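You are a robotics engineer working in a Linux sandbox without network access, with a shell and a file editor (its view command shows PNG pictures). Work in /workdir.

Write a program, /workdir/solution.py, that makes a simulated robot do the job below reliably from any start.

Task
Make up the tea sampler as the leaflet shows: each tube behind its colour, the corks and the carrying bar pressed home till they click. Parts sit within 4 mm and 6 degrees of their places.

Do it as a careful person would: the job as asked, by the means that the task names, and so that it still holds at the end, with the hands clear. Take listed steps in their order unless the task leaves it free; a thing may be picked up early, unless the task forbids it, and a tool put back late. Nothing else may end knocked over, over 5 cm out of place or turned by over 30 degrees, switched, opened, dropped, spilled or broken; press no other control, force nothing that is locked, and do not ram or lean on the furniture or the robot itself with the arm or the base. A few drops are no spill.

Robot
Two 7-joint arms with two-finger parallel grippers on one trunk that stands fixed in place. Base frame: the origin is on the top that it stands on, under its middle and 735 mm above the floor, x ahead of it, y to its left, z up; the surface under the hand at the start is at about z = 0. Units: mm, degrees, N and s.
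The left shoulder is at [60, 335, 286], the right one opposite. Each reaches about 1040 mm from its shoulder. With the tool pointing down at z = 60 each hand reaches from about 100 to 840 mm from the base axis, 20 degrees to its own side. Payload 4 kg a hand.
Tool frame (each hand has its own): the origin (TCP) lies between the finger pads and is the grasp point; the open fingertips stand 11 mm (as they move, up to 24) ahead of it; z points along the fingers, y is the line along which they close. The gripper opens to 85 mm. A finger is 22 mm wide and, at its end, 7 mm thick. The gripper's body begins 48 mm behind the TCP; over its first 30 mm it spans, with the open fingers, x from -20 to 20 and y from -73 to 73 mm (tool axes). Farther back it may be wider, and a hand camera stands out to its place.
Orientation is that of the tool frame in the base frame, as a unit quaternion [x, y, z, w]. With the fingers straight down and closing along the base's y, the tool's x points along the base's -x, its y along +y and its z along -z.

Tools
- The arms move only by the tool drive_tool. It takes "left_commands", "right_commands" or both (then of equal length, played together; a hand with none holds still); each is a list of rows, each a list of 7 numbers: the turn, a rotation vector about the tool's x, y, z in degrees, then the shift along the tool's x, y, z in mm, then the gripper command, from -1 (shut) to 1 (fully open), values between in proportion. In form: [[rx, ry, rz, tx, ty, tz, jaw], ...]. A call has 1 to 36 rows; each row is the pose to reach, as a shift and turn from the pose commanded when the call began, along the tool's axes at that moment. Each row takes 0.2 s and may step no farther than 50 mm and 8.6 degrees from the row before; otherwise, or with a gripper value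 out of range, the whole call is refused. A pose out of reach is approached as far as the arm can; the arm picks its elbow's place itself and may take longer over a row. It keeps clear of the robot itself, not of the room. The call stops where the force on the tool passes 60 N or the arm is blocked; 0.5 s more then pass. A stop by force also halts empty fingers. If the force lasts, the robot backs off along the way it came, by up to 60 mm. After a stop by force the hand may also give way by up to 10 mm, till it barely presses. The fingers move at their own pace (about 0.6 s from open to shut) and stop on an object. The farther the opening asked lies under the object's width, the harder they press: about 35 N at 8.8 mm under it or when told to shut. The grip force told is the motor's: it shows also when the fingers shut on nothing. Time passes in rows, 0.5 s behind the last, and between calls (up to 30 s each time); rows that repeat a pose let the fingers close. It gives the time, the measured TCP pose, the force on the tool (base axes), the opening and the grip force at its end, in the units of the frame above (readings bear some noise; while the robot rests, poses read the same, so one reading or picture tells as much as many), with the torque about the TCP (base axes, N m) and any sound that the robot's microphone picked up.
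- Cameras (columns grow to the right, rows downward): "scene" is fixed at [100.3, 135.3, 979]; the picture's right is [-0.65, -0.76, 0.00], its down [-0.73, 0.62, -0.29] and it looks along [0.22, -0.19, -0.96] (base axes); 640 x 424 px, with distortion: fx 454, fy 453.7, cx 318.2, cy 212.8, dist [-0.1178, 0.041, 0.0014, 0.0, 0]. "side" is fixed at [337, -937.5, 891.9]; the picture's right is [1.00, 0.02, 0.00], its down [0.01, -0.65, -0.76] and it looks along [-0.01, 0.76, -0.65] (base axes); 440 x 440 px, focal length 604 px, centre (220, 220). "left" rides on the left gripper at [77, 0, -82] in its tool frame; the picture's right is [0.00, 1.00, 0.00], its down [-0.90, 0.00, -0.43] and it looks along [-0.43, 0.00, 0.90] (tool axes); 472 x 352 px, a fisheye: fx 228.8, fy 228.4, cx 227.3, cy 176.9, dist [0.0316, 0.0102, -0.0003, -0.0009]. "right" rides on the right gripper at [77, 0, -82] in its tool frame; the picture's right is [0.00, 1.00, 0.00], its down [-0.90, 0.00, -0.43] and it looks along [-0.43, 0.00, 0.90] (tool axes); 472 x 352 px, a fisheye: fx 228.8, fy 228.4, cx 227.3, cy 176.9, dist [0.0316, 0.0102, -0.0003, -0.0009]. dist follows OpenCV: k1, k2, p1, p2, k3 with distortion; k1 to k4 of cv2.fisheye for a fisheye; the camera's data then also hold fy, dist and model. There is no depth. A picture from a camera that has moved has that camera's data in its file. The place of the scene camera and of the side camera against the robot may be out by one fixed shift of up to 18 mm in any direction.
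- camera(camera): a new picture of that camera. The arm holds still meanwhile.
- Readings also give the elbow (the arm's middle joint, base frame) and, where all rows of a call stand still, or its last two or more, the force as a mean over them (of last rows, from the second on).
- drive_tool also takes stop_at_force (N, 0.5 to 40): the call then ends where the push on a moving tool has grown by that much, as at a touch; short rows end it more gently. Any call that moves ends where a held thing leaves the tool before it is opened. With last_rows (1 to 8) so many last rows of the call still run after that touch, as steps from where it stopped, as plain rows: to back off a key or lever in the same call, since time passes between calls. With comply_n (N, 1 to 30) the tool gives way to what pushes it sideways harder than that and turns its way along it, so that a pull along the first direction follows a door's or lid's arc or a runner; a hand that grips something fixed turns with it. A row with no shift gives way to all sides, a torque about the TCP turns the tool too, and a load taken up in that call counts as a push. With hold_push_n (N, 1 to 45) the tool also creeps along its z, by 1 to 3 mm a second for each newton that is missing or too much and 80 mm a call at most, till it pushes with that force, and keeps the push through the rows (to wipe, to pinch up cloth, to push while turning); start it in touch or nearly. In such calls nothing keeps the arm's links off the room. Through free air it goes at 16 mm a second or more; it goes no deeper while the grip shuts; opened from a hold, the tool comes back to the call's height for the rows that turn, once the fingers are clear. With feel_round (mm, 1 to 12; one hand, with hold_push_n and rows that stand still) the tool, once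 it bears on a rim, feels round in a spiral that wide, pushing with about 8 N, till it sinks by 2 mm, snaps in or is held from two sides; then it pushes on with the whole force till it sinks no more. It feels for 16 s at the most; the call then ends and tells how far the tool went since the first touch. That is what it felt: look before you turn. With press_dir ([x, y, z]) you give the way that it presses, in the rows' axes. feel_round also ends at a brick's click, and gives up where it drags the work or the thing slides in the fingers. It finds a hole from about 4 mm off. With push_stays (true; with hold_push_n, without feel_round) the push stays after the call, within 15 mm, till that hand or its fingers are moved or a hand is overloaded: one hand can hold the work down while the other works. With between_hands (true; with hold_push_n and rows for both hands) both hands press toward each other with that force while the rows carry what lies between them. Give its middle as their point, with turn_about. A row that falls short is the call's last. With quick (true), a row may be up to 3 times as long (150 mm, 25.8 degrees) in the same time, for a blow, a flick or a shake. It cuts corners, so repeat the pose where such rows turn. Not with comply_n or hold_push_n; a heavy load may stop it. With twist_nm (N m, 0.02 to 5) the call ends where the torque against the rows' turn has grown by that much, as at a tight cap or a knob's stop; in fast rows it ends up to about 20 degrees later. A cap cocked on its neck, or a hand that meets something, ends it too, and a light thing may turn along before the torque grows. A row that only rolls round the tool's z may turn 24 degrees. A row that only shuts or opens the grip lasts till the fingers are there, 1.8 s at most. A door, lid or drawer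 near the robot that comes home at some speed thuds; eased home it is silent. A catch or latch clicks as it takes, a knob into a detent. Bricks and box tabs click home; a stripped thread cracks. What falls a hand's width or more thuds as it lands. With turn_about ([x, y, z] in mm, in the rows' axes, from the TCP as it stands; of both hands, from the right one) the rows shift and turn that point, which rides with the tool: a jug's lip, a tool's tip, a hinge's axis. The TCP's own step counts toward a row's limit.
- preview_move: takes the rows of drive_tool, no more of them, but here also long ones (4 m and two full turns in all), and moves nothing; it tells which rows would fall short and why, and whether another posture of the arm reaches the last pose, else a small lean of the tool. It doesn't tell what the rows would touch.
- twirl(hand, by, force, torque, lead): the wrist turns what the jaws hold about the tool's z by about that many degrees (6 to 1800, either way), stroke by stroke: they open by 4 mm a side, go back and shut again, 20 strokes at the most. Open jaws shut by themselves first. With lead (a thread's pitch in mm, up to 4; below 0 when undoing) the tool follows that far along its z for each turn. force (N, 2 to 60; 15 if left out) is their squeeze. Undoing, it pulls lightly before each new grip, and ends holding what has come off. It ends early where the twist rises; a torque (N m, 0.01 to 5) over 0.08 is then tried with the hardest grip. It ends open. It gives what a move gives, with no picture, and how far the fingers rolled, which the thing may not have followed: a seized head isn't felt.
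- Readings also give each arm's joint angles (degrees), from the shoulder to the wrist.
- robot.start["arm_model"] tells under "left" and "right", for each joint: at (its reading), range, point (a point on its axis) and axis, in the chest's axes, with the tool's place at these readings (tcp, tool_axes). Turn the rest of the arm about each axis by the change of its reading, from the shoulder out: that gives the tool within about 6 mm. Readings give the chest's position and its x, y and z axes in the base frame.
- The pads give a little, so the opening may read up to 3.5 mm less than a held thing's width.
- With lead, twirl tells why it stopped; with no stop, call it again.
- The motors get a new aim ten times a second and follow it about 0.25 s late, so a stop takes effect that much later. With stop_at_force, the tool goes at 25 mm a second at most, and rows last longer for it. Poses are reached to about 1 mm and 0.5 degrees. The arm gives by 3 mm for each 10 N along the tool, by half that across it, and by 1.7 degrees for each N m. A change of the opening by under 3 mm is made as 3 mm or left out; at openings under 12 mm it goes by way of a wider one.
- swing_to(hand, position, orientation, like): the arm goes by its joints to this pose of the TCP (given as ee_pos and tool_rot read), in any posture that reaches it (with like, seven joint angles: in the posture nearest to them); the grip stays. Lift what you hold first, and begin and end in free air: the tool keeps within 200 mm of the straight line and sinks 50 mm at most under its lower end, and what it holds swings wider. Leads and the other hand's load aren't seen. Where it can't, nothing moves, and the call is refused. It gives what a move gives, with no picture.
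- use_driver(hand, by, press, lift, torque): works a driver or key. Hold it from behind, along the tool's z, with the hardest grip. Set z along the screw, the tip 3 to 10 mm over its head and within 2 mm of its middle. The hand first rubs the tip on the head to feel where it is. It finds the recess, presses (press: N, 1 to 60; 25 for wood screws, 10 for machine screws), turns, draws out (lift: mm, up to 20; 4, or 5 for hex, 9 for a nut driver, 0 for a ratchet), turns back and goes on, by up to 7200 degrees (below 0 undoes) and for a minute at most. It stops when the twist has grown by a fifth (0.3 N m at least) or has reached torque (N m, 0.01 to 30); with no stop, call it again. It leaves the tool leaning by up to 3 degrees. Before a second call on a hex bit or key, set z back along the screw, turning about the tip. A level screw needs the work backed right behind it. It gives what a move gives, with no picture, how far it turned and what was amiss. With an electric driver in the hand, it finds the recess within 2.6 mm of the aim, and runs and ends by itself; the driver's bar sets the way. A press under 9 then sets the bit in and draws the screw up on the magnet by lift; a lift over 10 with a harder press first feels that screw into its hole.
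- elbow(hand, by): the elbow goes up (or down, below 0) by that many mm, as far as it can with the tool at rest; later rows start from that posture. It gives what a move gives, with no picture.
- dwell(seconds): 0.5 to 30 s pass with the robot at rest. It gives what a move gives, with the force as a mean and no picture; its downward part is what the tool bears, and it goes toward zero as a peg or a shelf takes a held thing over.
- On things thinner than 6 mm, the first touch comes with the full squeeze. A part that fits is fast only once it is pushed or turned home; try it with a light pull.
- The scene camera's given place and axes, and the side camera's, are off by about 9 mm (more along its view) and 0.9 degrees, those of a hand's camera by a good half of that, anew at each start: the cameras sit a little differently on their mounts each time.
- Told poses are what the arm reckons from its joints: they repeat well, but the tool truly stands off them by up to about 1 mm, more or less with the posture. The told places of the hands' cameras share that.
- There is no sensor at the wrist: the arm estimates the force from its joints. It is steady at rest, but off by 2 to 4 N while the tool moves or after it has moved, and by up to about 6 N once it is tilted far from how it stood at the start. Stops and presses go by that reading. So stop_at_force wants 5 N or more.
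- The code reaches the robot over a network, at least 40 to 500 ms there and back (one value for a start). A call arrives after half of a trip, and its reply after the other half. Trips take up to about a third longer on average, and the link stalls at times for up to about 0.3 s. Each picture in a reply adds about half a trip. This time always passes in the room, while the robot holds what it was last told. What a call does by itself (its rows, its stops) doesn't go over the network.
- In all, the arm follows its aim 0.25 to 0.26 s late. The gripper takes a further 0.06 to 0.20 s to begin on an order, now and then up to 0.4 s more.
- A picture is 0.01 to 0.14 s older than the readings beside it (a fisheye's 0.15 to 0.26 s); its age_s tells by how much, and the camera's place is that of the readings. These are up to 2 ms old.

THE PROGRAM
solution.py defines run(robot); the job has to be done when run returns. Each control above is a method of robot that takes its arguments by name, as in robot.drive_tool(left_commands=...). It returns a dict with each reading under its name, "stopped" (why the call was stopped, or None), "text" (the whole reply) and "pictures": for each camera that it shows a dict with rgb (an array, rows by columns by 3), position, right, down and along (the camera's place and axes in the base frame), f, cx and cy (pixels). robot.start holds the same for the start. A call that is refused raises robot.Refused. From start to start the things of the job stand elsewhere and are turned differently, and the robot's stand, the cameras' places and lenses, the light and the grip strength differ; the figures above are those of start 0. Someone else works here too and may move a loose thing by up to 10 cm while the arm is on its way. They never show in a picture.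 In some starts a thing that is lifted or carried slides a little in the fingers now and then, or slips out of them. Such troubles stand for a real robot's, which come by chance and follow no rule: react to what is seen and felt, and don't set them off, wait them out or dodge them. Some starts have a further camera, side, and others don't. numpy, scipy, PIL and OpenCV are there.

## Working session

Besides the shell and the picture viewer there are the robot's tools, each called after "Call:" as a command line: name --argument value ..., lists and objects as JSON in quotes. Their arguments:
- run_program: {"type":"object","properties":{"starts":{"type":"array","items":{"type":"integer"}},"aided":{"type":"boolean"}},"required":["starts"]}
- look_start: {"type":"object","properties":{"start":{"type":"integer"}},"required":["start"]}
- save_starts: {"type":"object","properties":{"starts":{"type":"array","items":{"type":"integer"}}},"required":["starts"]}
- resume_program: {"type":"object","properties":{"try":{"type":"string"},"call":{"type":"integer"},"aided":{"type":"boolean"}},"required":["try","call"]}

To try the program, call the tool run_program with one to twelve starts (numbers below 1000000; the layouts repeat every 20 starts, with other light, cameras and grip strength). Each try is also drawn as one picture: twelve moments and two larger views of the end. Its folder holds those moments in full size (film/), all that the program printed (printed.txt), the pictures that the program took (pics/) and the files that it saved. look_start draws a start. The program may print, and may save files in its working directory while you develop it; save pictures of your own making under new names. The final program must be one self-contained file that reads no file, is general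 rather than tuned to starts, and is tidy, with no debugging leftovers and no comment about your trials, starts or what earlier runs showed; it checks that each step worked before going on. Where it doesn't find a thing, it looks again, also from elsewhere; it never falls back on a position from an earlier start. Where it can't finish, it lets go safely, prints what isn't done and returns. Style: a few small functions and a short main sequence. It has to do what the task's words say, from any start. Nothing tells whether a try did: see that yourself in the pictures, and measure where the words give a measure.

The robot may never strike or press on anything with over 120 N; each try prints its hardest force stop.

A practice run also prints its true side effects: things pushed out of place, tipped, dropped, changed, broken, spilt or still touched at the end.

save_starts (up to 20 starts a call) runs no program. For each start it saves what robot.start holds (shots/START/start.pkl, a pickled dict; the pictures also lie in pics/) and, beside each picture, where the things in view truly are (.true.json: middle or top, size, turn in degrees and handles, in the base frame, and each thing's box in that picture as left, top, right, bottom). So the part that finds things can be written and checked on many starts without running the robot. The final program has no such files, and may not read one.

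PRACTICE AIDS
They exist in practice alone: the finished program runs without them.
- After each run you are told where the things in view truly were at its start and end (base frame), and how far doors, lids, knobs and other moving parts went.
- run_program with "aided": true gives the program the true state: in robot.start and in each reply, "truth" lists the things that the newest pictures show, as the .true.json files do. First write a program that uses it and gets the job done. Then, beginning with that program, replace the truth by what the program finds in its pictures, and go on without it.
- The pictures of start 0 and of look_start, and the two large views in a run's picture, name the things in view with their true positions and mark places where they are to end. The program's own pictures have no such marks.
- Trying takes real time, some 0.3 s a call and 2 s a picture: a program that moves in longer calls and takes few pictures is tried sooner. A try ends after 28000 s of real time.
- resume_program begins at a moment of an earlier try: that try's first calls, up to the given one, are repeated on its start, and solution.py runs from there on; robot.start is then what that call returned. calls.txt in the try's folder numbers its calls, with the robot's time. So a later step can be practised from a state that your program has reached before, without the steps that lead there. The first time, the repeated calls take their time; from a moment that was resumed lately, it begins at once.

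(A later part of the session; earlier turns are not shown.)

```bash
cd /workdir && sed -n 312,485p src/main.py
```

```text
    gaps = np.percentile(np.linalg.norm(tints(view, carry(tube, band))[:, None] - label_tints, axis=2), 35, axis=0)
    return SLOTS[np.argmin(gaps)] if gaps.min() < 0.3 else None


# ---------------------------------------------------------------- moving

class Hand:
    """One arm. In its poses the wrist lies toward z, the camera toward -x, and the fingers close along y."""

    TOOL = motion(ry=180)

    def __init__(self, robot, side, turn):
        self.robot, self.side, self.turn = robot, side, turn
        self.reply = robot.start
        self.aim, self.adrift, self.opening = self.pose, True, 85.0
        self.camera = between(self.pose, camera_pose(robot.start["pictures"][side]))
        self.mount = np.zeros(6)
        arm = robot.start["arm_model"][side]
        self.shoulder = np.add(robot.start["chest position"], arm["point"][1])
        self.wrist = [0, 0, np.linalg.norm(np.subtract(arm["tcp"], arm["point"][5]))]
        self.rack = self.label_tints = self.held_width = self.taken_at = None
        self.clicked = False

    @property
    def pose(self):
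        tool = motion(*self.reply[self.side + "_ee_pos"])
        tool[:3, :3] = Rotation.from_quat(self.reply[self.side + "_tool_rot"]).as_matrix()
        return tool @ self.TOOL

    @property
    def joints(self):
        return list(self.reply[self.side + "_joint angles"])

    @property
    def width(self):
        return self.reply[self.side + "_grip_width"]

    def reach(self, pose):
        return np.linalg.norm(carry(pose, self.wrist) - self.shoulder)

    def elbow_up(self, pose):
        """Rough joint angles for a pose that keep the elbow away from the robot's surroundings."""
        x, y = pose[:2, 3] - self.shoulder[:2]
        outward, turn = np.sign(self.turn) * np.array([np.degrees(np.arctan2(y, x)), heading(pose)])
        return [-15 - outward, 20, -20, 100, 10, 65, 170 + outward - turn]

    def call(self, control, **arguments):
        try:
            return getattr(self.robot, control)(**arguments)
        except self.robot.Refused as refusal:
            raise Setback(f"{control} was refused: {refusal}")

    def look(self):
        return View(self.call("camera", camera=self.side)["pictures"][self.side], self)

    def move(self, goal=None, opening=None, step=40.0, rest=1, **guard):
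        """Goes straight to a pose. With a guard it may end at a touch; else it has to arrive."""
        goal = self.aim if goal is None else goal
        if opening is not None:
            self.opening, self.held_width = opening, None
        way = np.roll(change(self.aim @ self.TOOL, goal @ self.TOOL), 3)
        count = int(np.ceil(max(1, np.linalg.norm(way[:3]) / 7.5, np.linalg.norm(way[3:]) / step)))
        rows = [[*(way * min(1, k / count)).tolist(), self.opening / 42.5 - 1] for k in range(1, count + rest + 1)]
        self.reply = self.call("drive_tool", **{self.side + "_commands": rows}, **guard)
        self.clicked |= any(word in self.reply["text"].partition("heard:")[2] for word in ("snap", "click"))
        stopped = self.reply["stopped"]
        short = not self.adrift and np.linalg.norm((self.pose - goal)[:3, 3]) > 6
        self.adrift |= bool(stopped or short or "hold_push_n" in guard)
        self.aim = self.pose if self.adrift else goal
        if self.held_width and (self.width < self.held_width - 3 or "left the tool" in (stopped or "")):
            self.held_width = None
            raise Setback("it slipped from the fingers")
        if not guard and (stopped or short):
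            raise Setback(stopped or f"the {self.side} arm fell short")

    def creep(self, goal, opening=None):
        """Goes slowly to a pose among other things, none of which it should touch."""
        self.move(goal, opening, step=15, stop_at_force=12)
        if self.adrift:
            raise Setback("something is in the hand's way")

    def push(self, force):
        """Presses straight down, however the hand is tilted."""
        down = -(self.aim @ self.TOOL)[2, :3]
        self.move(rest=5, hold_push_n=force, press_dir=down.tolist())

    def let_go(self):
        self.move(opening=self.width + 12, rest=2)

    def swing(self, goal):
        """Goes to a pose by the joints, which sets the arm's aim anew and, if the hand is empty, its posture."""
        tool = goal @ self.TOOL
        self.reply = self.call("swing_to", hand=self.side, position=tool[:3, 3].tolist(),
                               orientation=Rotation.from_matrix(tool[:3, :3]).as_quat().tolist(),
                               like=self.joints if self.held_width else self.elbow_up(goal))
        self.aim, self.adrift = goal, False

    def rise(self, z):
        """Goes straight up. After a touch the arm's aim is uncertain, so up there it is set anew."""
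        if self.adrift and not self.held_width:
            z = max(z, SWING_Z)
        if self.aim[2, 3] < z - 2:
            self.move(motion(z=z - self.aim[2, 3]) @ self.aim)
        if self.adrift:
            self.swing(motion(z=max(0, z - self.aim[2, 3])) @ self.aim)

    def travel(self, goal, opening=None, clear=CLEAR_Z):
        """Goes to a pose by way of a height that is clear of the kit."""
        self.rise(clear)
        self.move(motion(z=max(0, clear - goal[2, 3])) @ goal, opening)
        if goal[2, 3] < clear - 2:
            self.creep(goal)

    def park(self):
        self.travel(level(self.rack, 300, 0, 340 * np.sign(self.turn), self.turn))
        self.swing(self.aim)
        self.adrift = True


# ---------------------------------------------------------------- finding things

def sight_rack(view, around, span):
    """The rack's rough pose, or None."""
    rack, score = locate([view], labels_outline, level(around, RACK_Z), span, [9, 9, 0, 0, 0, 3],
                         turns=range(-45, 46, 3), cell=2.0)
    return rack if score > 0.76 else None


def find_rack(left, right):
    """Looks at the pictures from the start, then from further places."""
    ahead = motion(400)
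    for hand in (left, right):
        rack = sight_rack(View(hand.robot.start["pictures"][hand.side], hand), ahead, (250, 350))
        if rack is not None:
            return rack
    for x, y in ((330, 130), (250, 200), (420, 200)):
        for hand in (left, right):
            hand.travel(motion(x, y * np.sign(hand.turn), 360), clear=300)
        for hand in (left, right):
            rack = sight_rack(hand.look(), ahead, (250, 350))
            if rack is not None:
                return rack
    raise Setback("the rack can't be seen")


def calibrate(hand):
    """Fits the camera's mount and the rack's pose to views of the labels from several sides."""
    views, racks, s = [], [], np.sign(hand.turn)
    for x, y, z, turn in ((-20, 40, 280, 0), (-30, 110, 200, 0), (-30, -70, 200, 0), (-30, 0, 200, -45),
                          (-30, 0, 200, 45), (-110, 0, 200, 90), (0, 0, 200, 90)):
        hand.travel(level(hand.rack, z, x, s * y, s * turn), opening=85)
        view = hand.look()
        rack, score = locate([view], labels_outline, hand.rack, (30, 30), [9, 9, 9, 1, 1, 3],
                             turns=(-2, 0, 2), lifts=(-12, -4, 4, 12), cell=1.5)
        if score < 0.76:
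            return False
        views.append(view)
        racks.append(rack)

    def misfit(x):
        hand.mount[:] = x[6:]
        return edge_errors(views, traces, hand.rack @ motion(*x[:6]))

    x = np.r_[np.zeros(6), hand.mount]
    for tolerance in (20, 1, 0.4):
        traces = [view.trace(labels_outline, rack, 2) for view, rack in zip(views, racks)]
        x = solve(misfit, x, [50, 50, 0, 0, 0, 10, 10, 10, 10, 1, 1, 1], tolerance)
        racks = [hand.rack @ motion(*x[:6])] * len(views)
    fits = np.mean(abs(misfit(x)) < 1) > 0.8
    hand.rack = racks[0]
    hand.label_tints = np.array([np.median([tints(view, carry(hand.rack, box(LABEL_X, y, 0, 7, 24, 2, 2)[:, :3]))
                                            for view in views], axis=(0, 1)) for y in SLOTS])
    return fits
```

```bash
cd /workdir && grep -v '^#.*PIC' runs/034_start131/log.txt | cut -c1-230 | sed -n 1,90p; ls runs/034_start131 | head -50; cat mont.py summ.py offl.py
```

```text
#1 490.2 r run swing_to  [359.8, -268.7, 240.1] F [-0.2, -0.2, 0.9] w 84.8 0.1 el [  97 -346  705] j -15 6 -29 115 3 60 120 
#2 492.4 r run   [329.8, -29.5, 300.2] F [0.0, -0.7, 1.3] w 84.8 0.0 el [ 182 -296  687] j 19 18 -40 91 12 76 75 
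    locate labels_outline [366.88  -1.1   33.     0.     0.    -0.26] score 0.88 d [-33.12  -1.1    0.     0.     0.    -0.26] 
#4 495.1 r calibrate   [347.3, -40.9, 279.6] F [0.6, -0.5, 0.2] w 84.8 0.0 el [ 212 -311  678] j 10 22 -49 93 17 73 118 
    locate labels_outline [366.47  -5.01  32.26  -0.2   -0.2   -0.34] score 0.93 d [-0.39 -3.91 -0.74 -0.2  -0.2  -0.08] 
#6 496.9 r calibrate   [336.2, -111.4, 200.2] F [1.2, 0.5, 0.8] w 84.8 0.1 el [ 200 -337  683] j 0 20 -48 112 18 56 122 
    locate labels_outline [366.91  -5.37  32.29  -0.11  -0.09  -0.33] score 0.93 d [ 0.05 -4.27 -0.71 -0.11 -0.09 -0.07] 
#8 499.0 r calibrate   [336.6, 69.5, 199.8] F [-0.3, -0.5, 1.7] w 84.8 0.1 el [ 277 -216  628] j 30 36 -43 87 26 67 103 
    locate labels_outline [366.37  -4.99  31.3    0.07  -0.07  -0.27] score 0.95 d [-0.49 -3.9  -1.7   0.07 -0.07 -0.01] 
#10 501.4 r calibrate   [336.9, -1.3, 200.0] F [-0.1, -0.1, 1.1] w 84.8 0.1 el [ 287 -285  638] j 13 34 -56 98 31 65 146 
    locate labels_outline [368.33  -8.17  31.48  -0.05  -0.1   -0.27] score 0.94 d [ 1.48 -7.06 -1.52 -0.05 -0.1  -0.02] 
#12 505.1 r calibrate   [336.9, -0.8, 199.9] F [1.0, -0.2, 1.5] w 84.8 0.1 el [ 229 -252  663] j 27 27 -33 98 16 60 70 
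    locate labels_outline [367.3   -1.54  31.42  -0.11   0.04  -0.21] score 0.93 d [ 0.43 -0.44 -1.58 -0.11  0.04  0.04] 
#14 507.5 r calibrate   [256.8, -0.3, 200.2] F [0.2, -1.1, 0.5] w 84.8 0.0 el [ 168 -246  684] j 40 19 -24 106 10 56 21 
    locate labels_outline [370.46   0.3   31.18  -0.03  -0.11  -0.23] score 0.93 d [ 3.58  1.42 -1.82 -0.03 -0.11  0.02] 
#16 509.4 r calibrate   [367.2, -1.6, 199.8] F [-0.7, -0.3, 0.6] w 84.8 0.1 el [ 224 -235  662] j 32 27 -22 94 11 61 33 
    locate labels_outline [370.25   0.56  31.42  -0.21  -0.07  -0.22] score 0.93 d [ 3.36  1.68 -1.58 -0.21 -0.07  0.03] 
    calibrate True rack [371.16  -4.07  33.     0.     0.    -0.02] mount [ 0.79  4.69  0.61 -0.03  0.05 -0.23]
#18 512.6 r find   [330.6, -319.6, 260.4] F [-1.1, 0.2, 0.7] w 84.8 0.1 el [  48 -333  706] j -14 -1 -15 117 -0 64 133 
#20 514.9 r find   [330.8, -319.1, 260.1] F [-0.4, 0.5, 1.1] w 84.8 0.1 el [  47 -333  706] j -14 -1 -16 117 -0 64 88 
    search (250,-324):0.71 (425,-381):0.27 (387,-168):0.25 (451,-193):0.24 (151,-340):0.23 (336,-176):0.23 (426,-313):0.21 (451,-167):0.21 (245,-290):0.20 (263,-380):0.20 (149,-251):0.20 (330,-122):0.20
#22 517.5 r find   [300.7, -53.6, 260.0] F [-0.8, -0.6, 1.2] w 84.8 0.0 el [ 164 -307  693] j 16 15 -41 102 11 67 75 
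#24 519.8 r find   [300.8, -54.1, 260.1] F [-1.3, -0.3, 0.7] w 84.8 0.0 el [ 150 -300  696] j 22 13 -32 103 8 66 33 
    search (390,99):0.44 (331,-124):0.40 (330,-52):0.37 (328,77):0.36 (330,45):0.36 (392,44):0.36 (331,-10):0.36 (396,17):0.34 (171,3):0.33 (252,-83):0.32 (194,-122):0.32 (389,-107):0.32
    choose_grip turn -30 tilt 15 reach 270
#26 523.2 r inspect   [232.8, -314.3, 199.6] F [-0.3, -0.6, 1.8] w 40.4 0.0 el [  65 -354  706] j -58 4 -54 129 -4 62 156 
#27 528.7 r inspect  {'stop_at_force': 12} [232.3, -314.0, 84.9] F [-0.2, -1.0, 1.1] w 40.4 0.0 el [ 198 -447  666] j -38 26 -42 140 17 34 132 
    locate cork_outline [ 251.13 -324.13   35.      0.      0.     -0.02] score 0.65 d [ 1.07 -0.1   0.    0.    0.    0.  ] TRUE cork d [ 0.13 -0.13  0.  ] yaw -90.0 tilt 0
    cork_posture lean 0 [ 251.13 -324.68   -0.02] score 0.60 TRUE cork d [ 0.13 -0.68  0.  ] yaw -90.0 tilt 0
#29 531.3 r pick  {'stop_at_force': 12} [257.2, -327.5, 69.5] F [-0.4, -1.3, 1.2] w 40.4 0.0 el [ 224 -461  651] j -37 30 -38 137 20 33 132 
#30 533.4 r pick  {'stop_at_force': 8} [250.8, -324.0, 45.3] F [0.0, -0.6, 1.2] w 40.4 0.0 el [ 254 -459  636] j -32 34 -33 140 25 27 128 
#31 534.6 r pick   [250.8, -324.0, 45.2] F [0.0, -0.8, 1.1] w 26.8 29.8 el [ 254 -460  636] j -32 34 -33 140 25 27 128 
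#32 535.8 r pick   [250.8, -324.3, 75.1] F [-0.3, -0.9, 0.9] w 26.8 29.9 el [ 216 -459  655] j -38 29 -40 138 20 34 132 
    pick cork held [  2.96   0.    -9.77 -11.58 -11.89  89.71]
RES got 1 ([251.0, -324.0, 52.0], 1)
#33 537.5 r run   [251.0, -324.7, 149.9] F [0.3, -0.1, 0.8] w 26.8 29.6 el [ 127 -426  690] j -51 17 -52 132 7 51 144 
#34 540.0 r run   [325.3, -212.9, 83.1] F [0.2, 0.0, 1.2] w 26.8 29.7 el [ 257 -553  583] j -47 46 -45 132 -18 26 124 
#35 541.4 r let_go   [325.4, -212.9, 83.1] F [0.3, 0.0, 1.4] w 38.4 0.0 el [ 257 -553  583] j -47 46 -45 132 -18 26 124 
#36 543.4 r run   [326.2, -212.6, 250.9] F [0.5, -0.7, 0.8] w 38.4 0.0 el [  79 -344  706] j -17 4 -43 115 3 62 71 
RES dropped ([323.0, -197.0, 22.0], 0)
#37 545.6 r find swing_to  [326.3, -212.7, 250.6] F [0.7, -0.5, 0.4] w 38.4 0.0 el [  78 -339  706] j -7 3 -32 115 2 62 72 
#38 547.6 r find   [330.6, -319.1, 260.3] F [-0.6, -0.3, 0.6] w 84.8 0.1 el [  49 -332  706] j -19 -1 -20 117 -1 64 134 
#40 549.8 r find   [330.8, -318.9, 259.9] F [-0.6, -1.0, 0.7] w 84.8 0.1 el [  48 -332  706] j -19 -1 -20 117 -1 64 89 
    search (322,-198):0.88 (337,-170):0.37 (427,-380):0.27 (150,-340):0.23 (320,-381):0.22 (450,-217):0.22 (451,-180):0.22 (263,-380):0.22 (175,-381):0.22 (386,-176):0.21 (426,-314):0.21 (399,-380):0.21
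#42 552.4 r find   [300.6, -53.2, 259.5] F [-0.6, -0.1, 1.9] w 84.8 0.1 el [ 174 -313  690] j 12 16 -47 102 13 67 72 
#44 554.6 r find   [300.8, -54.3, 259.6] F [-0.2, -0.7, 0.9] w 84.8 0.0 el [ 157 -304  694] j 19 14 -37 102 9 66 31 
    search (322,-174):0.58 (390,100):0.46 (330,-125):0.41 (330,-53):0.40 (335,-151):0.36 (332,-10):0.35 (333,76):0.35 (392,44):0.34 (194,-121):0.33 (246,96):0.33 (171,2):0.33 (330,33):0.32
    choose_grip turn -60 tilt -0 reach 306
#46 556.6 r inspect   [322.3, -198.4, 199.6] F [-0.5, -0.2, 0.0] w 40.4 0.0 el [ 162 -403  688] j -31 18 -70 120 21 55 70 
#47 562.1 r inspect  {'stop_at_force': 12} [321.7, -197.9, 85.1] F [-0.9, -1.4, 0.4] w 40.4 0.1 el [ 266 -373  650] j -10 31 -48 131 42 35 50 
    locate cork_outline [ 323.2  -197.6    35.      0.      0.     -0.02] score 0.79 d [1.1  0.45 0.   0.   0.   0.  ] TRUE cork d [ 0.2 -0.6  0. ] yaw -147.0 tilt 0
    cork_posture lean 0 [ 323.2  -198.15   -0.02] score 0.70 TRUE cork d [ 0.2  -1.15  0.  ] yaw -147.0 tilt 0
#49 564.0 r pick  {'stop_at_force': 12} [322.7, -197.5, 70.7] F [-1.1, -2.3, 0.9] w 40.4 0.1 el [ 279 -365  644] j -7 32 -45 132 45 32 47 
#50 566.0 r pick  {'stop_at_force': 8} [323.3, -197.6, 45.1] F [-0.3, -0.7, 0.4] w 40.4 0.1 el [ 299 -346  632] j -2 35 -39 133 51 27 41 
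#51 567.5 r pick   [323.3, -197.6, 45.1] F [-0.3, -0.7, 0.4] w 26.8 29.9 el [ 299 -346  632] j -2 35 -39 133 51 27 41 
#52 568.7 r pick   [322.8, -197.5, 75.1] F [0.0, -0.1, 0.9] w 26.8 29.9 el [ 275 -367  646] j -8 32 -46 132 44 33 48 
    pick cork held [ -0.01   0.   -10.1   -0.28  -0.06  89.88]
RES got 1 ([323.0, -197.0, 52.0], 1)
#53 570.4 r run   [322.7, -197.7, 150.2] F [0.3, -0.9, 0.6] w 26.8 29.5 el [ 206 -396  675] j -21 23 -61 126 28 46 62 
#54 572.4 r run   [306.3, -209.4, 115.3] F [-0.5, 0.4, 0.2] w 26.8 30.0 el [ 196 -478  656] j -45 29 -62 139 15 21 60 
#55 573.9 r let_go   [306.4, -209.3, 115.3] F [-0.5, 0.5, 0.3] w 39.2 0.1 el [ 196 -478  656] j -45 29 -62 139 15 21 60 
#56 575.5 r run   [305.8, -209.7, 249.8] F [0.5, -0.3, 0.5] w 39.2 0.1 el [  72 -362  705] j -51 5 -80 117 6 62 55 
RES dropped ([311.0, -148.0, 22.0], 180)
#57 579.3 r find swing_to  [305.6, -209.7, 249.8] F [0.5, 0.1, 0.7] w 39.2 0.0 el [  60 -338  707] j -22 1 -48 117 1 62 60 
#58 581.5 r find   [330.9, -318.8, 259.4] F [-0.8, 0.3, 1.1] w 85.2 0.0 el [  48 -330  706] j -32 -1 -34 117 -0 64 134 
#60 583.8 r find   [330.8, -318.9, 259.3] F [-0.4, -0.6, 0.9] w 85.2 0.1 el [  49 -331  707] j -32 -1 -33 116 -1 64 89 
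    search (311,-152):0.37 (338,-175):0.27 (426,-379):0.26 (148,-363):0.24 (451,-172):0.22 (426,-309):0.22 (391,-135):0.21 (450,-239):0.21 (285,-380):0.21 (427,-254):0.21 (376,-380):0.21 (175,-380):0.21
#62 586.3 r find   [300.6, -53.4, 260.1] F [0.7, -1.0, 0.8] w 85.2 0.0 el [ 190 -325  686] j 6 19 -56 102 17 68 68 
#64 588.5 r find   [300.9, -53.7, 259.8] F [0.0, -0.3, 1.4] w 85.2 0.1 el [ 169 -311  692] j 13 16 -45 102 12 67 28 
    search (310,-142):0.48 (390,100):0.45 (329,-40):0.41 (333,-124):0.39 (389,-107):0.36 (193,-122):0.36 (333,76):0.36 (391,49):0.35 (332,32):0.34 (328,2):0.33 (252,-81):0.31 (330,-83):0.30
    choose_grip turn -90 tilt -0 reach 325
#66 590.8 r inspect   [309.6, -142.0, 199.9] F [-0.6, 0.2, 0.8] w 40.0 0.0 el [ 148 -336  697] j 1 13 -42 118 10 53 41 
#67 596.3 r inspect  {'stop_at_force': 12} [310.0, -142.1, 84.8] F [0.4, 0.1, 0.5] w 40.0 0.2 el [ 245 -294  662] j 13 27 -31 128 27 31 26 
    locate cork_outline [ 311.1  -143.81   35.      0.      0.     -0.02] score 0.47 d [ 0.98 -1.76  0.    0.    0.    0.  ] TRUE cork d [0.1  4.19 0.  ] yaw 153.0 tilt 180
    cork_posture lean 180 [ 311.1  -147.66   -0.02] score 0.68 TRUE cork d [0.1  0.34 0.  ] yaw 153.0 tilt 180
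    choose_grip turn -30 tilt -0 reach 320
#69 598.3 r inspect   [310.0, -142.3, 199.9] F [0.6, -0.1, 0.6] w 40.0 0.0 el [ 148 -336  697] j 1 13 -42 118 10 53 42 
#70 600.7 r inspect   [310.9, -152.0, 200.1] F [-0.5, -0.1, 0.6] w 40.0 0.0 el [ 166 -363  692] j -13 16 -58 118 17 54 96 
#71 606.2 r inspect  {'stop_at_force': 12} [310.9, -151.9, 84.9] F [-0.5, -1.0, 0.3] w 40.0 0.1 el [ 265 -324  653] j 4 30 -42 129 36 34 77 
    locate cork_outline [ 306.58 -148.89   35.      0.      0.     -0.02] score 0.30 d [-4.53  3.15  0.    0.    0.    0.  ] TRUE cork d [-4.42 -0.89  0.  ] yaw 153.0 tilt 180
    cork_posture lean 180 [ 310.43 -147.79   -0.02] score 0.53 TRUE cork d [-0.57  0.21  0.  ] yaw 153.0 tilt 180
    choose_grip turn -60 tilt -0 reach 262
#73 608.1 r inspect   [310.5, -152.0, 199.8] F [0.0, -0.4, 0.8] w 40.0 0.1 el [ 167 -363  692] j -13 16 -58 118 17 54 96 
#74 609.8 r inspect   [192.3, -122.1, 199.7] F [0.5, -0.4, 0.9] w 40.0 0.1 el [  80 -339  706] j -1 4 -60 127 4 51 58 
#75 615.2 r inspect  {'stop_at_force': 12} [193.2, -122.0, 84.9] F [0.4, -1.0, 2.0] w 40.0 0.1 el [ 211 -265  673] j 26 24 -40 139 34 27 26 
    locate cork_outline [ 191.66 -120.8    35.      0.      0.     -0.02] score 0.31 d [-1.46  1.2   0.    0.    0.    0.  ] TRUE carrying bar d [   0.66 -116.8     1.  ] yaw -90.0 tilt 0
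    cork_posture lean 71 [ 188.91 -115.3   179.98] score 0.38 TRUE carrying bar d [  -2.09 -111.3     1.  ] yaw -90.0 tilt 0
#77 617.3 r find   [193.2, -122.3, 200.0] F [-0.1, 0.1, 0.2] w 40.0 0.1 el [  79 -340  706] j -3 3 -61 127 4 51 59 
#78 619.7 r find   [331.3, -319.8, 260.0] F [-0.9, 0.5, 1.2] w 85.2 0.1 el [  49 -332  706] j -20 -1 -21 117 -0 64 134 
#80 622.0 r find   [331.0, -319.4, 259.9] F [0.2, -1.6, 1.0] w 85.2 0.1 el [  50 -333  707] j -19 -1 -21 117 -0 64 88 
001_r_run.pkl
002_r_calibrate.pkl
003_r_calibrate.pkl
004_r_calibrate.pkl
005_r_calibrate.pkl
006_r_calibrate.pkl
007_r_calibrate.pkl
008_r_calibrate.pkl
009_r_find.pkl
010_r_find.pkl
011_r_find.pkl
012_r_find.pkl
013_r_inspect.pkl
014_r_find.pkl
015_r_find.pkl
016_r_find.pkl
017_r_find.pkl
018_r_inspect.pkl
019_r_find.pkl
020_r_find.pkl
021_r_find.pkl
022_r_find.pkl
023_r_inspect.pkl
024_r_inspect.pkl
025_r_inspect.pkl
026_r_find.pkl
027_r_find.pkl
028_r_find.pkl
029_r_find.pkl
030_r_turn_fallen_cork.pkl
031_r_find.pkl
032_r_find.pkl
033_r_find.pkl
034_r_find.pkl
035_r_inspect.pkl
036_r_inspect.pkl
037_r_find.pkl
038_r_find.pkl
039_r_find.pkl
040_r_find.pkl
041_r_inspect.pkl
042_r_inspect.pkl
043_r_find.pkl
044_r_find.pkl
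045_r_find.pkl
046_r_find.pkl
047_r_turn_fallen_cork.pkl
048_r_find.pkl
049_r_find.pkl
050_r_find.pkl
import sys,pickle,cv2,numpy as np
def load(f):
    if f.endswith('.pkl'):
        d=pickle.load(open(f,'rb')); d=d.get('pic',d); return d['rgb'][:,:,::-1].copy()
    return cv2.imread(f)
def mont(ims,cols,sc=2,flip=True):
    ims=[cv2.resize(i[::-1,::-1] if flip else i,None,fx=sc,fy=sc,interpolation=cv2.INTER_CUBIC) for i in ims]
    h=max(i.shape[0] for i in ims); w=max(i.shape[1] for i in ims)
    ims=[np.pad(i,((0,h-i.shape[0]),(0,w-i.shape[1]),(0,0))) for i in ims]
    while len(ims)%cols: ims.append(ims[0]*0)
    return np.vstack([np.hstack(ims[k:k+cols]) for k in range(0,len(ims),cols)])
if __name__=='__main__':
    out,cols,sc=sys.argv[1],int(sys.argv[2]),float(sys.argv[3])
    cv2.imwrite(out,mont([load(f) for f in sys.argv[4:]],cols,sc))
import sys,re
for run in sys.argv[1:]:
    L=open(run+'/log.txt').read().split('\n')
    ev=[]
    for l in L:
        if l.startswith('PRINT') and 'made up' not in l and 'All parts' not in l: ev.append(l[6:70])
        elif ' enter ' in l and not l.startswith('#') and ' False off' in l: ev.append('RIM '+l.split('enter ')[1].split(' False')[0]+l.split('off')[1].split('clicked')[0].replace('  ',' '))
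        elif 'see_held' in l and not l.startswith('#'):
            v=[float(x) for x in l.split('[')[1].split(']')[0].split()]
            if abs(v[2])>2.2 or max(map(abs,v))>2.5: ev.append('SLID '+l.split('see_held ')[1].split(' slid')[0]+str([round(x,1) for x in v]))
        elif 'press False' in l: ev.append('NOCLICK')
        elif 'is_in_place' in l and l.endswith('False'): ev.append(l.strip())
        elif 'calibrate False' in l: ev.append('CALFAIL')
        elif l.startswith('#') and ('thud' in l or 'left the tool' in l or 'out of reach' in l or 'blocked' in l or 'passed' in l): ev.append(' '.join(l.split()[:4])+' '+l[l.index('[',l.index(' j ')):][:70])
        elif l.startswith('#') and ' refind_rack ' in l and 'PIC' not in l: ev.append('REFIND')
    print(run.split('/')[-1],'|'.join(ev))
import pickle,glob,numpy as np,importlib.util,sys
spec=importlib.util.spec_from_file_location('m','/workdir/src/main.py'); M=importlib.util.module_from_spec(spec); spec.loader.exec_module(M)
np.set_printoptions(precision=2,suppress=True,linewidth=200)
def load(f):
    d=pickle.load(open(f,'rb'))
    class H: camera=d['camera']; mount=d['mount']; width=d['width']; pose=M.motion(*d['p'])
    v=M.View(d['pic'],H); v.d=d; return v
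def six(p): return np.r_[p[:3,3],M.Rotation.from_matrix(p[:3,:3]).as_rotvec(degrees=True)]
def true(v,name): return [t for t in v.d['truth'] if name in t['name']]
def pairs(run,tag):
    fs=sorted(glob.glob(f'{run}/*_r_{tag}.pkl')); n=lambda f:int(f.split('/')[-1][:3])
    return [(a,b) for a,b in zip(fs,fs[1:]) if n(b)==n(a)+1]
```

```bash
cd /workdir && grep -v '^#.*PIC' runs/034_start131/log.txt | cut -c1-230 | sed -n 90,112p; python3 mont.py v/a.png 2 1.6 runs/034_start131/023_r_inspect.pkl runs/034_start131/030_r_turn_fallen_cork.pkl runs/034_start131/021_r_find.pkl runs/034_start131/022_r_find.pkl
```

```text
#80 622.0 r find   [331.0, -319.4, 259.9] F [0.2, -1.6, 1.0] w 85.2 0.1 el [  50 -333  707] j -19 -1 -21 117 -0 64 88 
    search (444,-217):0.32 (445,-261):0.31 (444,-298):0.31 (311,-153):0.29 (442,-383):0.29 (158,-278):0.29 (282,-398):0.28 (158,-336):0.27 (241,-398):0.27 (444,-324):0.26 (442,-159):0.26 (323,-397):0.26
#82 625.2 r find   [300.9, -53.5, 260.0] F [0.5, -0.9, -0.1] w 85.2 0.1 el [ 173 -312  691] j 12 16 -46 102 12 67 73 
#84 627.5 r find   [301.2, -54.2, 260.3] F [0.2, -0.5, 0.4] w 85.2 0.1 el [ 157 -303  695] j 19 14 -36 102 9 67 31 
    search (340,-89):0.54 (327,80):0.52 (327,44):0.51 (327,-52):0.51 (182,-121):0.47 (327,-8):0.45 (195,-85):0.44 (272,-112):0.41 (195,9):0.39 (343,-143):0.39 (195,61):0.39 (391,46):0.39
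    choose_grip turn -90 tilt -0 reach 325
#86 629.8 r turn_fallen_cork   [310.1, -142.8, 200.1] F [0.2, -0.2, 0.9] w 40.4 0.0 el [ 138 -326  699] j 8 11 -33 118 7 53 45 
#87 635.3 r turn_fallen_cork  {'stop_at_force': 12} [310.0, -142.0, 85.0] F [-0.3, -0.5, 0.7] w 40.4 0.0 el [ 234 -282  666] j 17 26 -25 128 21 30 32 
    cork_posture lean 180 [ 311.21 -147.55   -0.02] score 0.66 TRUE cork d [0.21 0.45 0.  ] yaw 153.0 tilt 180
    choose_grip turn -90 tilt -0 reach 323
#89 637.3 r turn_fallen_cork   [309.4, -141.9, 199.5] F [0.1, -0.9, 1.1] w 40.4 0.2 el [ 139 -326  699] j 7 11 -34 118 8 52 45 
#90 638.3 r turn_fallen_cork   [310.9, -147.6, 199.5] F [-0.3, -0.7, 1.3] w 40.4 0.0 el [ 137 -328  700] j 6 11 -34 118 7 52 46 
#91 643.7 r turn_fallen_cork  {'stop_at_force': 12} [310.6, -147.5, 86.9] F [-0.1, -1.0, 1.0] w 40.4 0.0 el [ 232 -287  667] j 16 25 -25 129 21 30 33 
#92 645.1 r pick  {'stop_at_force': 12} [310.3, -146.9, 73.1] F [-0.6, -0.8, 1.9] w 40.4 0.1 el [ 243 -277  661] j 18 27 -23 129 23 27 31 
#93 647.0 r pick  {'stop_at_force': 8} [311.9, -147.7, 55.2] F [-0.5, -1.4, 1.7] w 40.4 0.1 el [ 256 -263  652] j 20 30 -20 131 26 23 28 ['stopped in row 7 (right hand): touch']
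RES   1 the fingers didn't get down  ([311.0, -148.0, 22.0], 180)
#94 649.3 r find   [312.7, -147.8, 239.5] F [-0.2, -0.4, 0.4] w 40.4 0.0 el [ 108 -333  704] j 4 7 -35 114 4 60 49 
#95 650.4 r find swing_to  [312.5, -147.7, 239.4] F [-0.1, -0.6, 0.4] w 40.4 0.1 el [ 106 -330  704] j 8 7 -30 114 4 60 50 
#96 652.5 r find   [391.3, -219.3, 279.9] F [0.1, 0.2, 1.4] w 85.2 0.0 el [ 125 -343  701] j -6 9 -28 103 5 69 111 
#98 654.7 r find   [391.1, -218.9, 279.7] F [0.4, -0.8, 0.9] w 85.2 0.1 el [ 123 -338  702] j -2 9 -23 103 4 69 68 
    search (313,-148):0.44 (332,-121):0.33 (279,-115):0.33 (257,-138):0.32 (380,-107):0.31 (430,-374):0.29 (419,-124):0.26 (432,-241):0.21 (145,-243):0.21 (267,-373):0.21 (153,-300):0.21 (326,-374):0.21
#100 657.4 r find   [361.5, 46.5, 279.3] F [-2.1, -0.5, 0.1] w 85.2 0.1 el [ 241 -236  654] j 29 29 -36 78 17 78 69 
#102 659.7 r find   [361.6, 46.1, 280.2] F [-1.0, -0.1, 1.1] w 85.2 0.0 el [ 220 -225  661] j 35 27 -26 79 12 77 29 
```

View /workdir/v/a.png

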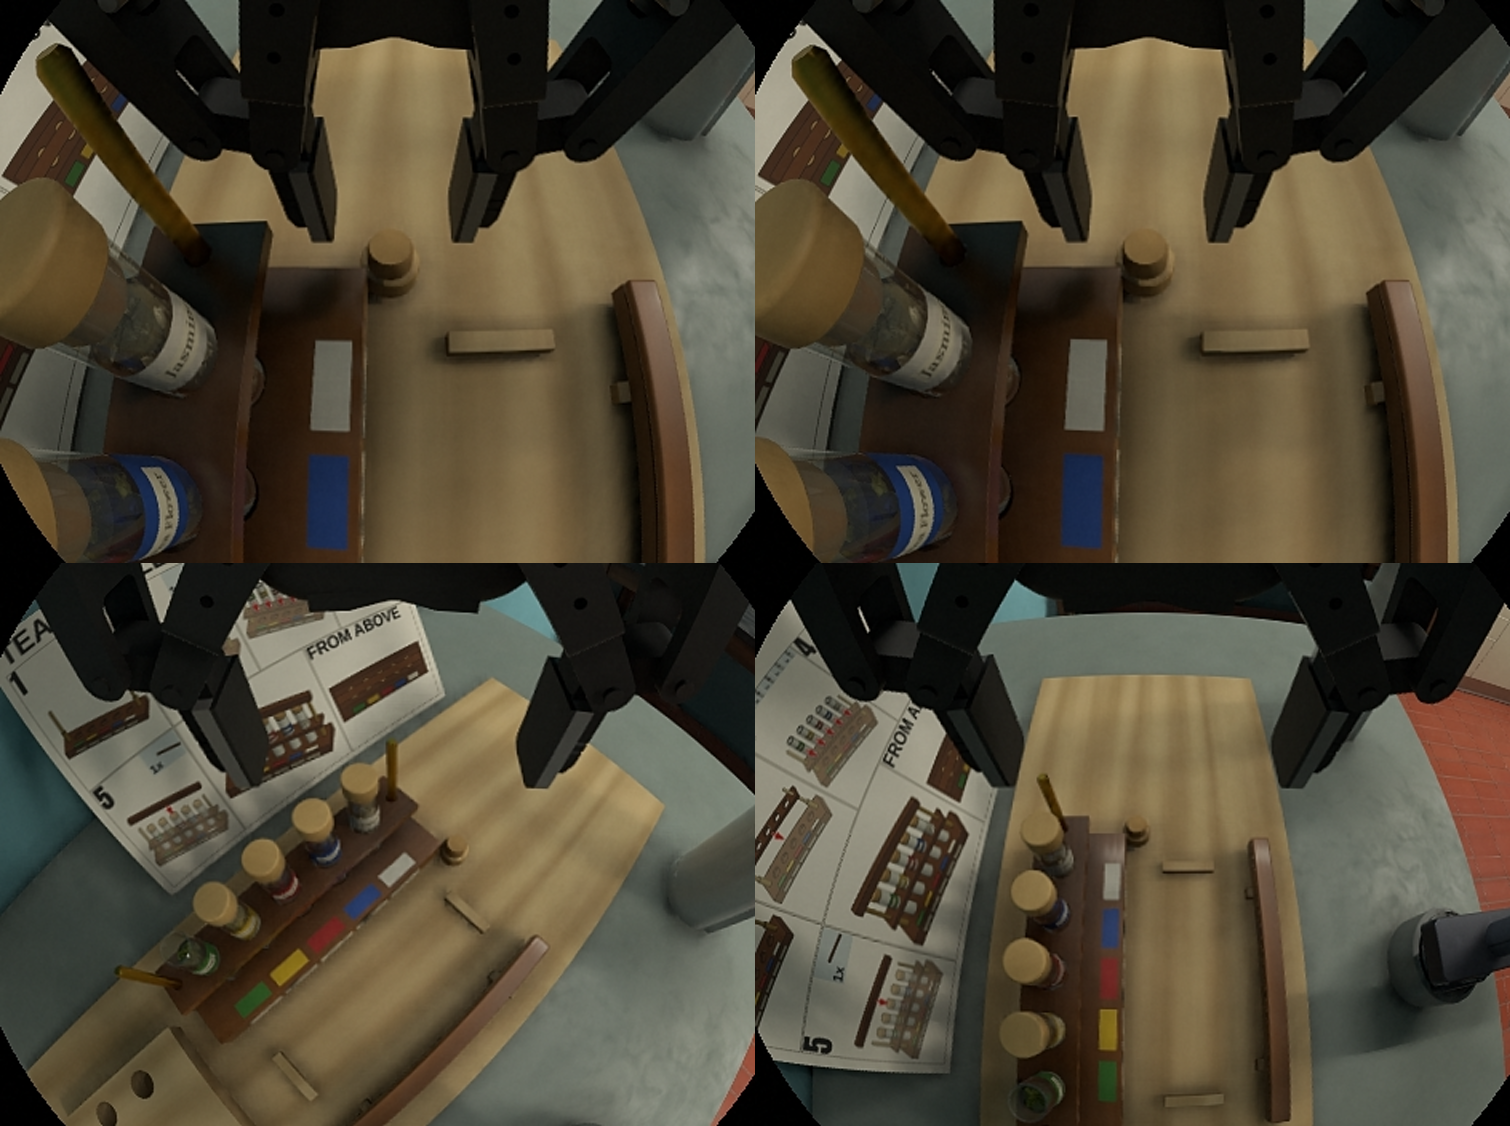

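```bash
cd /workdir && grep -n -B4 "RES.*hand's way" runs/034_start131/log.txt | cut -c1-200 | head -40; grep RES runs/034_start131/log.txt
```

```text
RES got 1 ([251.0, -324.0, 52.0], 1)
RES dropped ([323.0, -197.0, 22.0], 0)
RES got 1 ([323.0, -197.0, 52.0], 1)
RES dropped ([311.0, -148.0, 22.0], 180)
RES   1 the fingers didn't get down  ([311.0, -148.0, 22.0], 180)
RES   2 something is in the hand's w ([311.0, -148.0, 22.0], 180)
RES   3 the fingers didn't get down  ([311.0, -148.0, 22.0], 180)
RES   4 the fingers didn't get down  ([311.0, -148.0, 22.0], 180)
RES   5 the fingers didn't get down  ([311.0, -148.0, 22.0], 180)
RES   6 the fingers didn't get down  ([311.0, -148.0, 22.0], 180)
RES   7 the fingers didn't get down  ([311.0, -148.0, 22.0], 180)
RES   8 the fingers didn't get down  ([311.0, -148.0, 22.0], 180)
RES   9 the fingers didn't get down  ([311.0, -148.0, 22.0], 180)
RES   10 something is in the hand's w ([311.0, -148.0, 22.0], 180)
RES   11 the fingers didn't get down  ([311.0, -148.0, 22.0], 180)
```

```bash
cd /workdir && for r in runs/0[12]*_start*; do [ -f $r/log.txt ] && grep -H "PRINT.*slipped\|PRINT.*slid" $r/log.txt | cut -c1-110; done
```

```text
runs/013_start9/log.txt:PRINT Stopped (it slipped from the fingers). Not done: cork, carrying bar.
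runs/019_start17/log.txt:PRINT hole plate: it slipped from the fingers
runs/022_start36/log.txt:PRINT hole plate: it slipped from the fingers
runs/026_start117/log.txt:PRINT carrying bar: it slipped from the fingers
runs/026_start129/log.txt:PRINT cork: it slipped from the fingers
runs/027_start119/log.txt:PRINT cork: it slipped from the fingers
runs/028_start130/log.txt:PRINT carrying bar: it slipped from the fingers
runs/028_start130/log.txt:PRINT carrying bar: it slipped from the fingers
runs/028_start134/log.txt:PRINT carrying bar: it slipped from the fingers
runs/028_start134/log.txt:PRINT carrying bar: it slipped from the fingers
runs/028_start140/log.txt:PRINT hole plate: it slipped from the fingers
```

```bash
cd /workdir && grep -n -B7 "RES.*hand's w" runs/034_start131/log.txt | cut -c1-200 | head -40; for r in 026_start129 027_start119; do echo $r; grep -v PIC runs/$r/log.txt | grep -B6 -A16 "PRINT cork: it slipped" | cut -c1-220; done
```

```text
158-#110 PIC 036_r_inspect
159-    locate cork_outline [ 309.85 -151.49   35.      0.      0.     -0.02] score 0.44 d [-3.26 -3.44  0.    0.    0.    0.  ] TRUE cork d [-1.15 -3.49  0.  ] yaw 153.0 tilt 180
160-    cork_posture lean 180 [ 310.95 -147.64   -0.02] score 0.56 TRUE cork d [-0.05  0.36  0.  ] yaw 153.0 tilt 180
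161-    choose_grip turn -30 tilt -0 reach 371
162-#111 679.2 r inspect   [293.2, -148.2, 200.5] F [-0.2, -0.7, 1.4] w 39.6 0.1 el [ 210 -349  679] j -4 22 -45 111 6 65 137 
163-#112 681.0 r inspect   [374.2, -152.6, 199.8] F [0.3, -1.1, 0.6] w 39.6 0.1 el [ 187 -332  687] j 2 18 -34 110 12 56 108 
164-#113 685.9 r inspect  {'stop_at_force': 12} [375.4, -153.0, 106.6] F [0.6, -1.9, 1.6] w 39.6 0.0 el [ 254 -312  659] j 7 28 -29 118 21 39 100 ['stopped in row 8 (right hand): touch']
165:RES   2 something is in the hand's w ([311.0, -148.0, 22.0], 180)
--
534-#375 PIC 122_r_find
535-#376 1185.2 r find   [301.1, -53.8, 259.6] F [-0.5, -0.6, -0.1] w 85.2 0.0 el [ 158 -304  694] j 18 14 -37 102 9 66 32 
536-#377 PIC 123_r_find
537-    search (339,-96):0.53 (327,44):0.52 (327,80):0.50 (327,-44):0.50 (340,-0):0.46 (182,-121):0.45 (195,-85):0.43 (321,-118):0.42 (195,10):0.39 (195,-16):0.39 (195,60):0.39 (379,40):0.37
538-    choose_grip turn -90 tilt -0 reach 326
539-#378 1187.6 r turn_fallen_cork   [307.9, -137.5, 200.5] F [-0.7, 0.6, 0.7] w 39.6 0.0 el [ 142 -325  699] j 8 12 -34 118 8 53 43 
540-#379 1193.2 r turn_fallen_cork  {'stop_at_force': 12} [308.0, -137.8, 87.6] F [-1.3, -1.3, 0.1] w 39.6 0.1 el [ 236 -285  666] j 16 26 -27 128 23 31 28 ['stopped in row 9 (right hand): touch']
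541:RES   10 something is in the hand's w ([311.0, -148.0, 22.0], 180)
026_start129
#269 439.6 r pick  {'stop_at_force': 8} [260.4, -213.2, 45.2] F [0.4, -0.4, 0.8] w 40.4 0.0 el [ 257 -305  657] j 9 28 -20 142 22 15 101 ['head pan, tilt: [15.4, 68.8]']
#270 441.2 r pick   [260.4, -213.2, 45.3] F [0.3, -0.3, 0.8] w 26.8 29.8 el [ 257 -305  657] j 9 28 -20 142 22 15 101 ['head pan, tilt: [15.4, 68.8]']
#271 442.7 r pick   [260.0, -213.1, 75.4] F [0.3, 0.9, -0.9] w 26.8 29.5 el [ 222 -330  674] j 2 23 -28 140 17 23 105 ['head pan, tilt: [15.4, 68.8]']
    pick cork held [  0.71   0.   -10.28  -3.78  -3.99  90.04]
#272 444.5 r line_up   [259.8, -212.6, 203.3] F [0.4, -0.4, -1.2] w 26.8 29.5 el [  64 -338  707] j -16 1 -41 127 -4 55 127 ['head pan, tilt: [15.4, 68.8]']
#273 445.8 r line_up   [286.0, -143.4, 202.7] F [-0.2, 0.6, 0.4] w 0.0 19.9 el [ 122 -330  702] j 6 9 -31 120 -0 53 99 ['head pan, tilt: [15.4, 68.8]', 'stopped in row 3 (right hand): the held thing left the tool; the co
PRINT cork: it slipped from the fingers
#274 447.0 r is_in_place   [285.7, -143.5, 240.4] F [0.4, 0.0, -0.7] w 0.0 20.1 el [  93 -334  705] j 5 5 -32 116 -2 61 102 ['head pan, tilt: [15.4, 68.8]']
#275 448.3 r is_in_place swing_to  [285.5, -143.5, 240.4] F [0.5, -0.2, -0.8] w 0.0 19.8 el [  91 -330  706] j 11 4 -25 116 -3 61 102 ['head pan, tilt: [15.4, 68.8]']
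#276 450.7 r is_in_place   [370.0, 90.2, 199.7] F [0.4, 0.1, -0.9] w 0.0 20.2 el [ 213 -151  635] j 51 34 -5 80 3 66 34 ['head pan, tilt: [15.4, 68.8]']
    look_at_rack rack [370.77  47.3    0.11] share 0.97
    locate cork_outline [372.49  88.05 136.     0.     0.     0.11] score -0.05 d [ 1.79 -2.26  0.    0.    0.    0.  ] TRUE yellow tea tube d [ 0.49 -0.95 14.  ] yaw -90.0 tilt 0
#278 452.2 r is_in_place   [355.4, 110.0, 199.7] F [0.0, 0.4, 0.3] w 0.0 20.4 el [ 209 -141  631] j 53 35 -5 78 3 67 32 ['head pan, tilt: [15.4, 68.8]']
    look_at_rack rack [370.77  47.12   0.09] share 0.98
    locate cork_outline [369.23  88.25 136.     0.     0.     0.09] score 0.21 d [-1.48 -1.87  0.    0.    0.    0.  ] TRUE yellow tea tube d [-2.77 -0.75 14.  ] yaw -90.0 tilt 0
    is_in_place cork 43.0 False
#280 455.6 r find   [330.8, -268.7, 260.0] F [-0.7, 1.1, -0.5] w 85.2 0.1 el [  56 -336  707] j 10 -1 -2 117 -0 64 123 ['head pan, tilt: [15.4, 68.8]']
#282 458.1 r find   [331.2, -267.8, 259.6] F [-0.3, 1.1, -0.1] w 85.2 0.1 el [  57 -336  707] j 10 -0 -3 116 0 64 77 ['head pan, tilt: [15.4, 68.8]']
    search (340,-105):0.77 (250,-274):0.77 (425,-330):0.29 (366,-102):0.26 (283,-330):0.24 (391,-122):0.23 (323,-330):0.23 (427,-182):0.21 (380,-330):0.21 (329,-75):0.20 (332,-48):0.20 (377,-76):0.20
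    choose_grip turn -60 tilt 25 reach 368
#284 460.7 r inspect   [322.9, -77.0, 199.6] F [0.8, -0.2, 0.3] w 40.4 0.0 el [ 182 -301  688] j 16 17 -9 114 -28 55 113 ['head pan, tilt: [15.4, 68.8]']
#285 462.1 r inspect   [330.5, -74.3, 131.0] F [-1.3, 2.0, 1.3] w 40.4 0.7 el [ 231 -296  669] j 13 25 -13 121 -32 38 122 ['head pan, tilt: [15.4, 68.8]', 'stops so far: 1, the hardest at 64 N', 'stopped in row 4 (right 
PRINT cork: stopped in row 4 (right hand): the force on the tool passed its limit at 64 N (the readings are from after the stop); the commanded pose is now the measured one
027_start119
#271 518.7 r pick  {'stop_at_force': 8} [300.9, -315.4, 44.5] F [2.2, -1.6, -2.1] w 40.7 0.1 el [ 250 -389  657] j -16 28 -17 141 16 15 104 
#272 520.4 r pick   [301.0, -315.4, 44.6] F [2.2, -0.8, -2.0] w 26.7 28.1 el [ 250 -389  657] j -16 28 -17 141 16 15 104 
#273 521.8 r pick   [301.7, -315.5, 75.1] F [2.1, 0.4, -0.3] w 26.7 28.3 el [ 208 -393  675] j -21 23 -24 139 12 23 107 
    pick cork held [ 0.96  0.   -9.55 -3.91 -3.84 90.01]
#274 523.8 r line_up   [300.8, -315.3, 203.5] F [0.4, 0.8, -0.2] w 26.7 28.8 el [  67 -343  706] j -35 2 -33 126 -4 54 124 
#275 525.2 r line_up   [343.9, -205.8, 202.9] F [-0.6, -0.8, -2.1] w 0.0 19.9 el [ 130 -344  700] j -6 10 -28 118 -0 53 87 ['heard: thud', 'stopped in row 4 (right hand): the held thing left the tool; the commanded pose 
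PRINT cork: it slipped from the fingers
#276 526.4 r is_in_place   [343.8, -205.5, 239.9] F [0.0, -2.7, -0.9] w 0.0 19.2 el [ 105 -342  704] j -8 7 -29 114 -2 60 89 
#277 527.7 r is_in_place swing_to  [343.7, -205.6, 239.8] F [-0.1, -1.7, -0.3] w 0.0 19.5 el [ 103 -338  704] j -3 6 -23 114 -3 60 90 
#278 530.0 r is_in_place   [421.6, -13.4, 199.6] F [1.9, -1.0, -1.6] w 0.0 19.4 el [ 251 -236  649] j 28 31 -21 88 11 64 39 
    look_at_rack rack [421.   -56.3   -0.46] share 0.96
    locate cork_outline [422.02 -14.02 136.     0.     0.    -0.46] score 0.11 d [ 0.68 -0.72  0.    0.    0.    0.  ] TRUE yellow tea tube d [ 1.02 -2.02 14.  ] yaw -81.0 tilt 0
#280 531.6 r is_in_place   [406.6, 6.8, 199.3] F [1.3, -0.7, -0.7] w 0.0 20.0 el [ 247 -226  648] j 31 31 -21 88 12 64 36 
    look_at_rack rack [421.01 -56.28  -0.43] share 0.98
    locate cork_outline [420.19 -15.56 136.     0.     0.    -0.43] score 0.16 d [-1.12 -2.29  0.    0.    0.    0.  ] TRUE yellow tea tube d [-0.81 -3.56 14.  ] yaw -81.0 tilt 0
    is_in_place cork 43.0 False
#282 535.3 r find   [378.8, -371.1, 260.0] F [0.3, 0.4, -1.6] w 85.3 0.0 el [  93 -368  704] j -41 7 -37 110 5 64 136 
#284 538.0 r find   [378.7, -371.1, 260.4] F [0.2, -0.4, -0.7] w 85.3 0.1 el [  95 -363  704] j -36 7 -32 109 4 65 93 
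    search (299,-375):0.75 (381,-244):0.58 (473,-433):0.27 (499,-291):0.27 (382,-218):0.26 (499,-204):0.26 (427,-432):0.25 (476,-310):0.24 (370,-431):0.23 (222,-432):0.22 (382,-180):0.22 (294,-339):0.22
    choose_grip turn -60 tilt 5 reach 266
#286 540.7 r inspect   [295.0, -369.5, 199.6] F [0.8, -1.1, 0.0] w 40.0 0.2 el [  68 -346  706] j -44 3 -30 127 -3 54 135 
#287 546.3 r inspect  {'stop_at_force': 12} [294.7, -369.7, 84.8] F [0.2, -0.8, -0.2] w 40.0 0.1 el [ 180 -418  679] j -34 21 -24 138 11 26 121 
    locate cork_outline [ 300.48 -375.53   35.      0.      0.     -0.43] score 0.65 d [ 1.84 -0.13  0.    0.    0.    0.  ] TRUE cork d [-0.52 -1.53  0.  ] yaw -90.0 tilt 0
```

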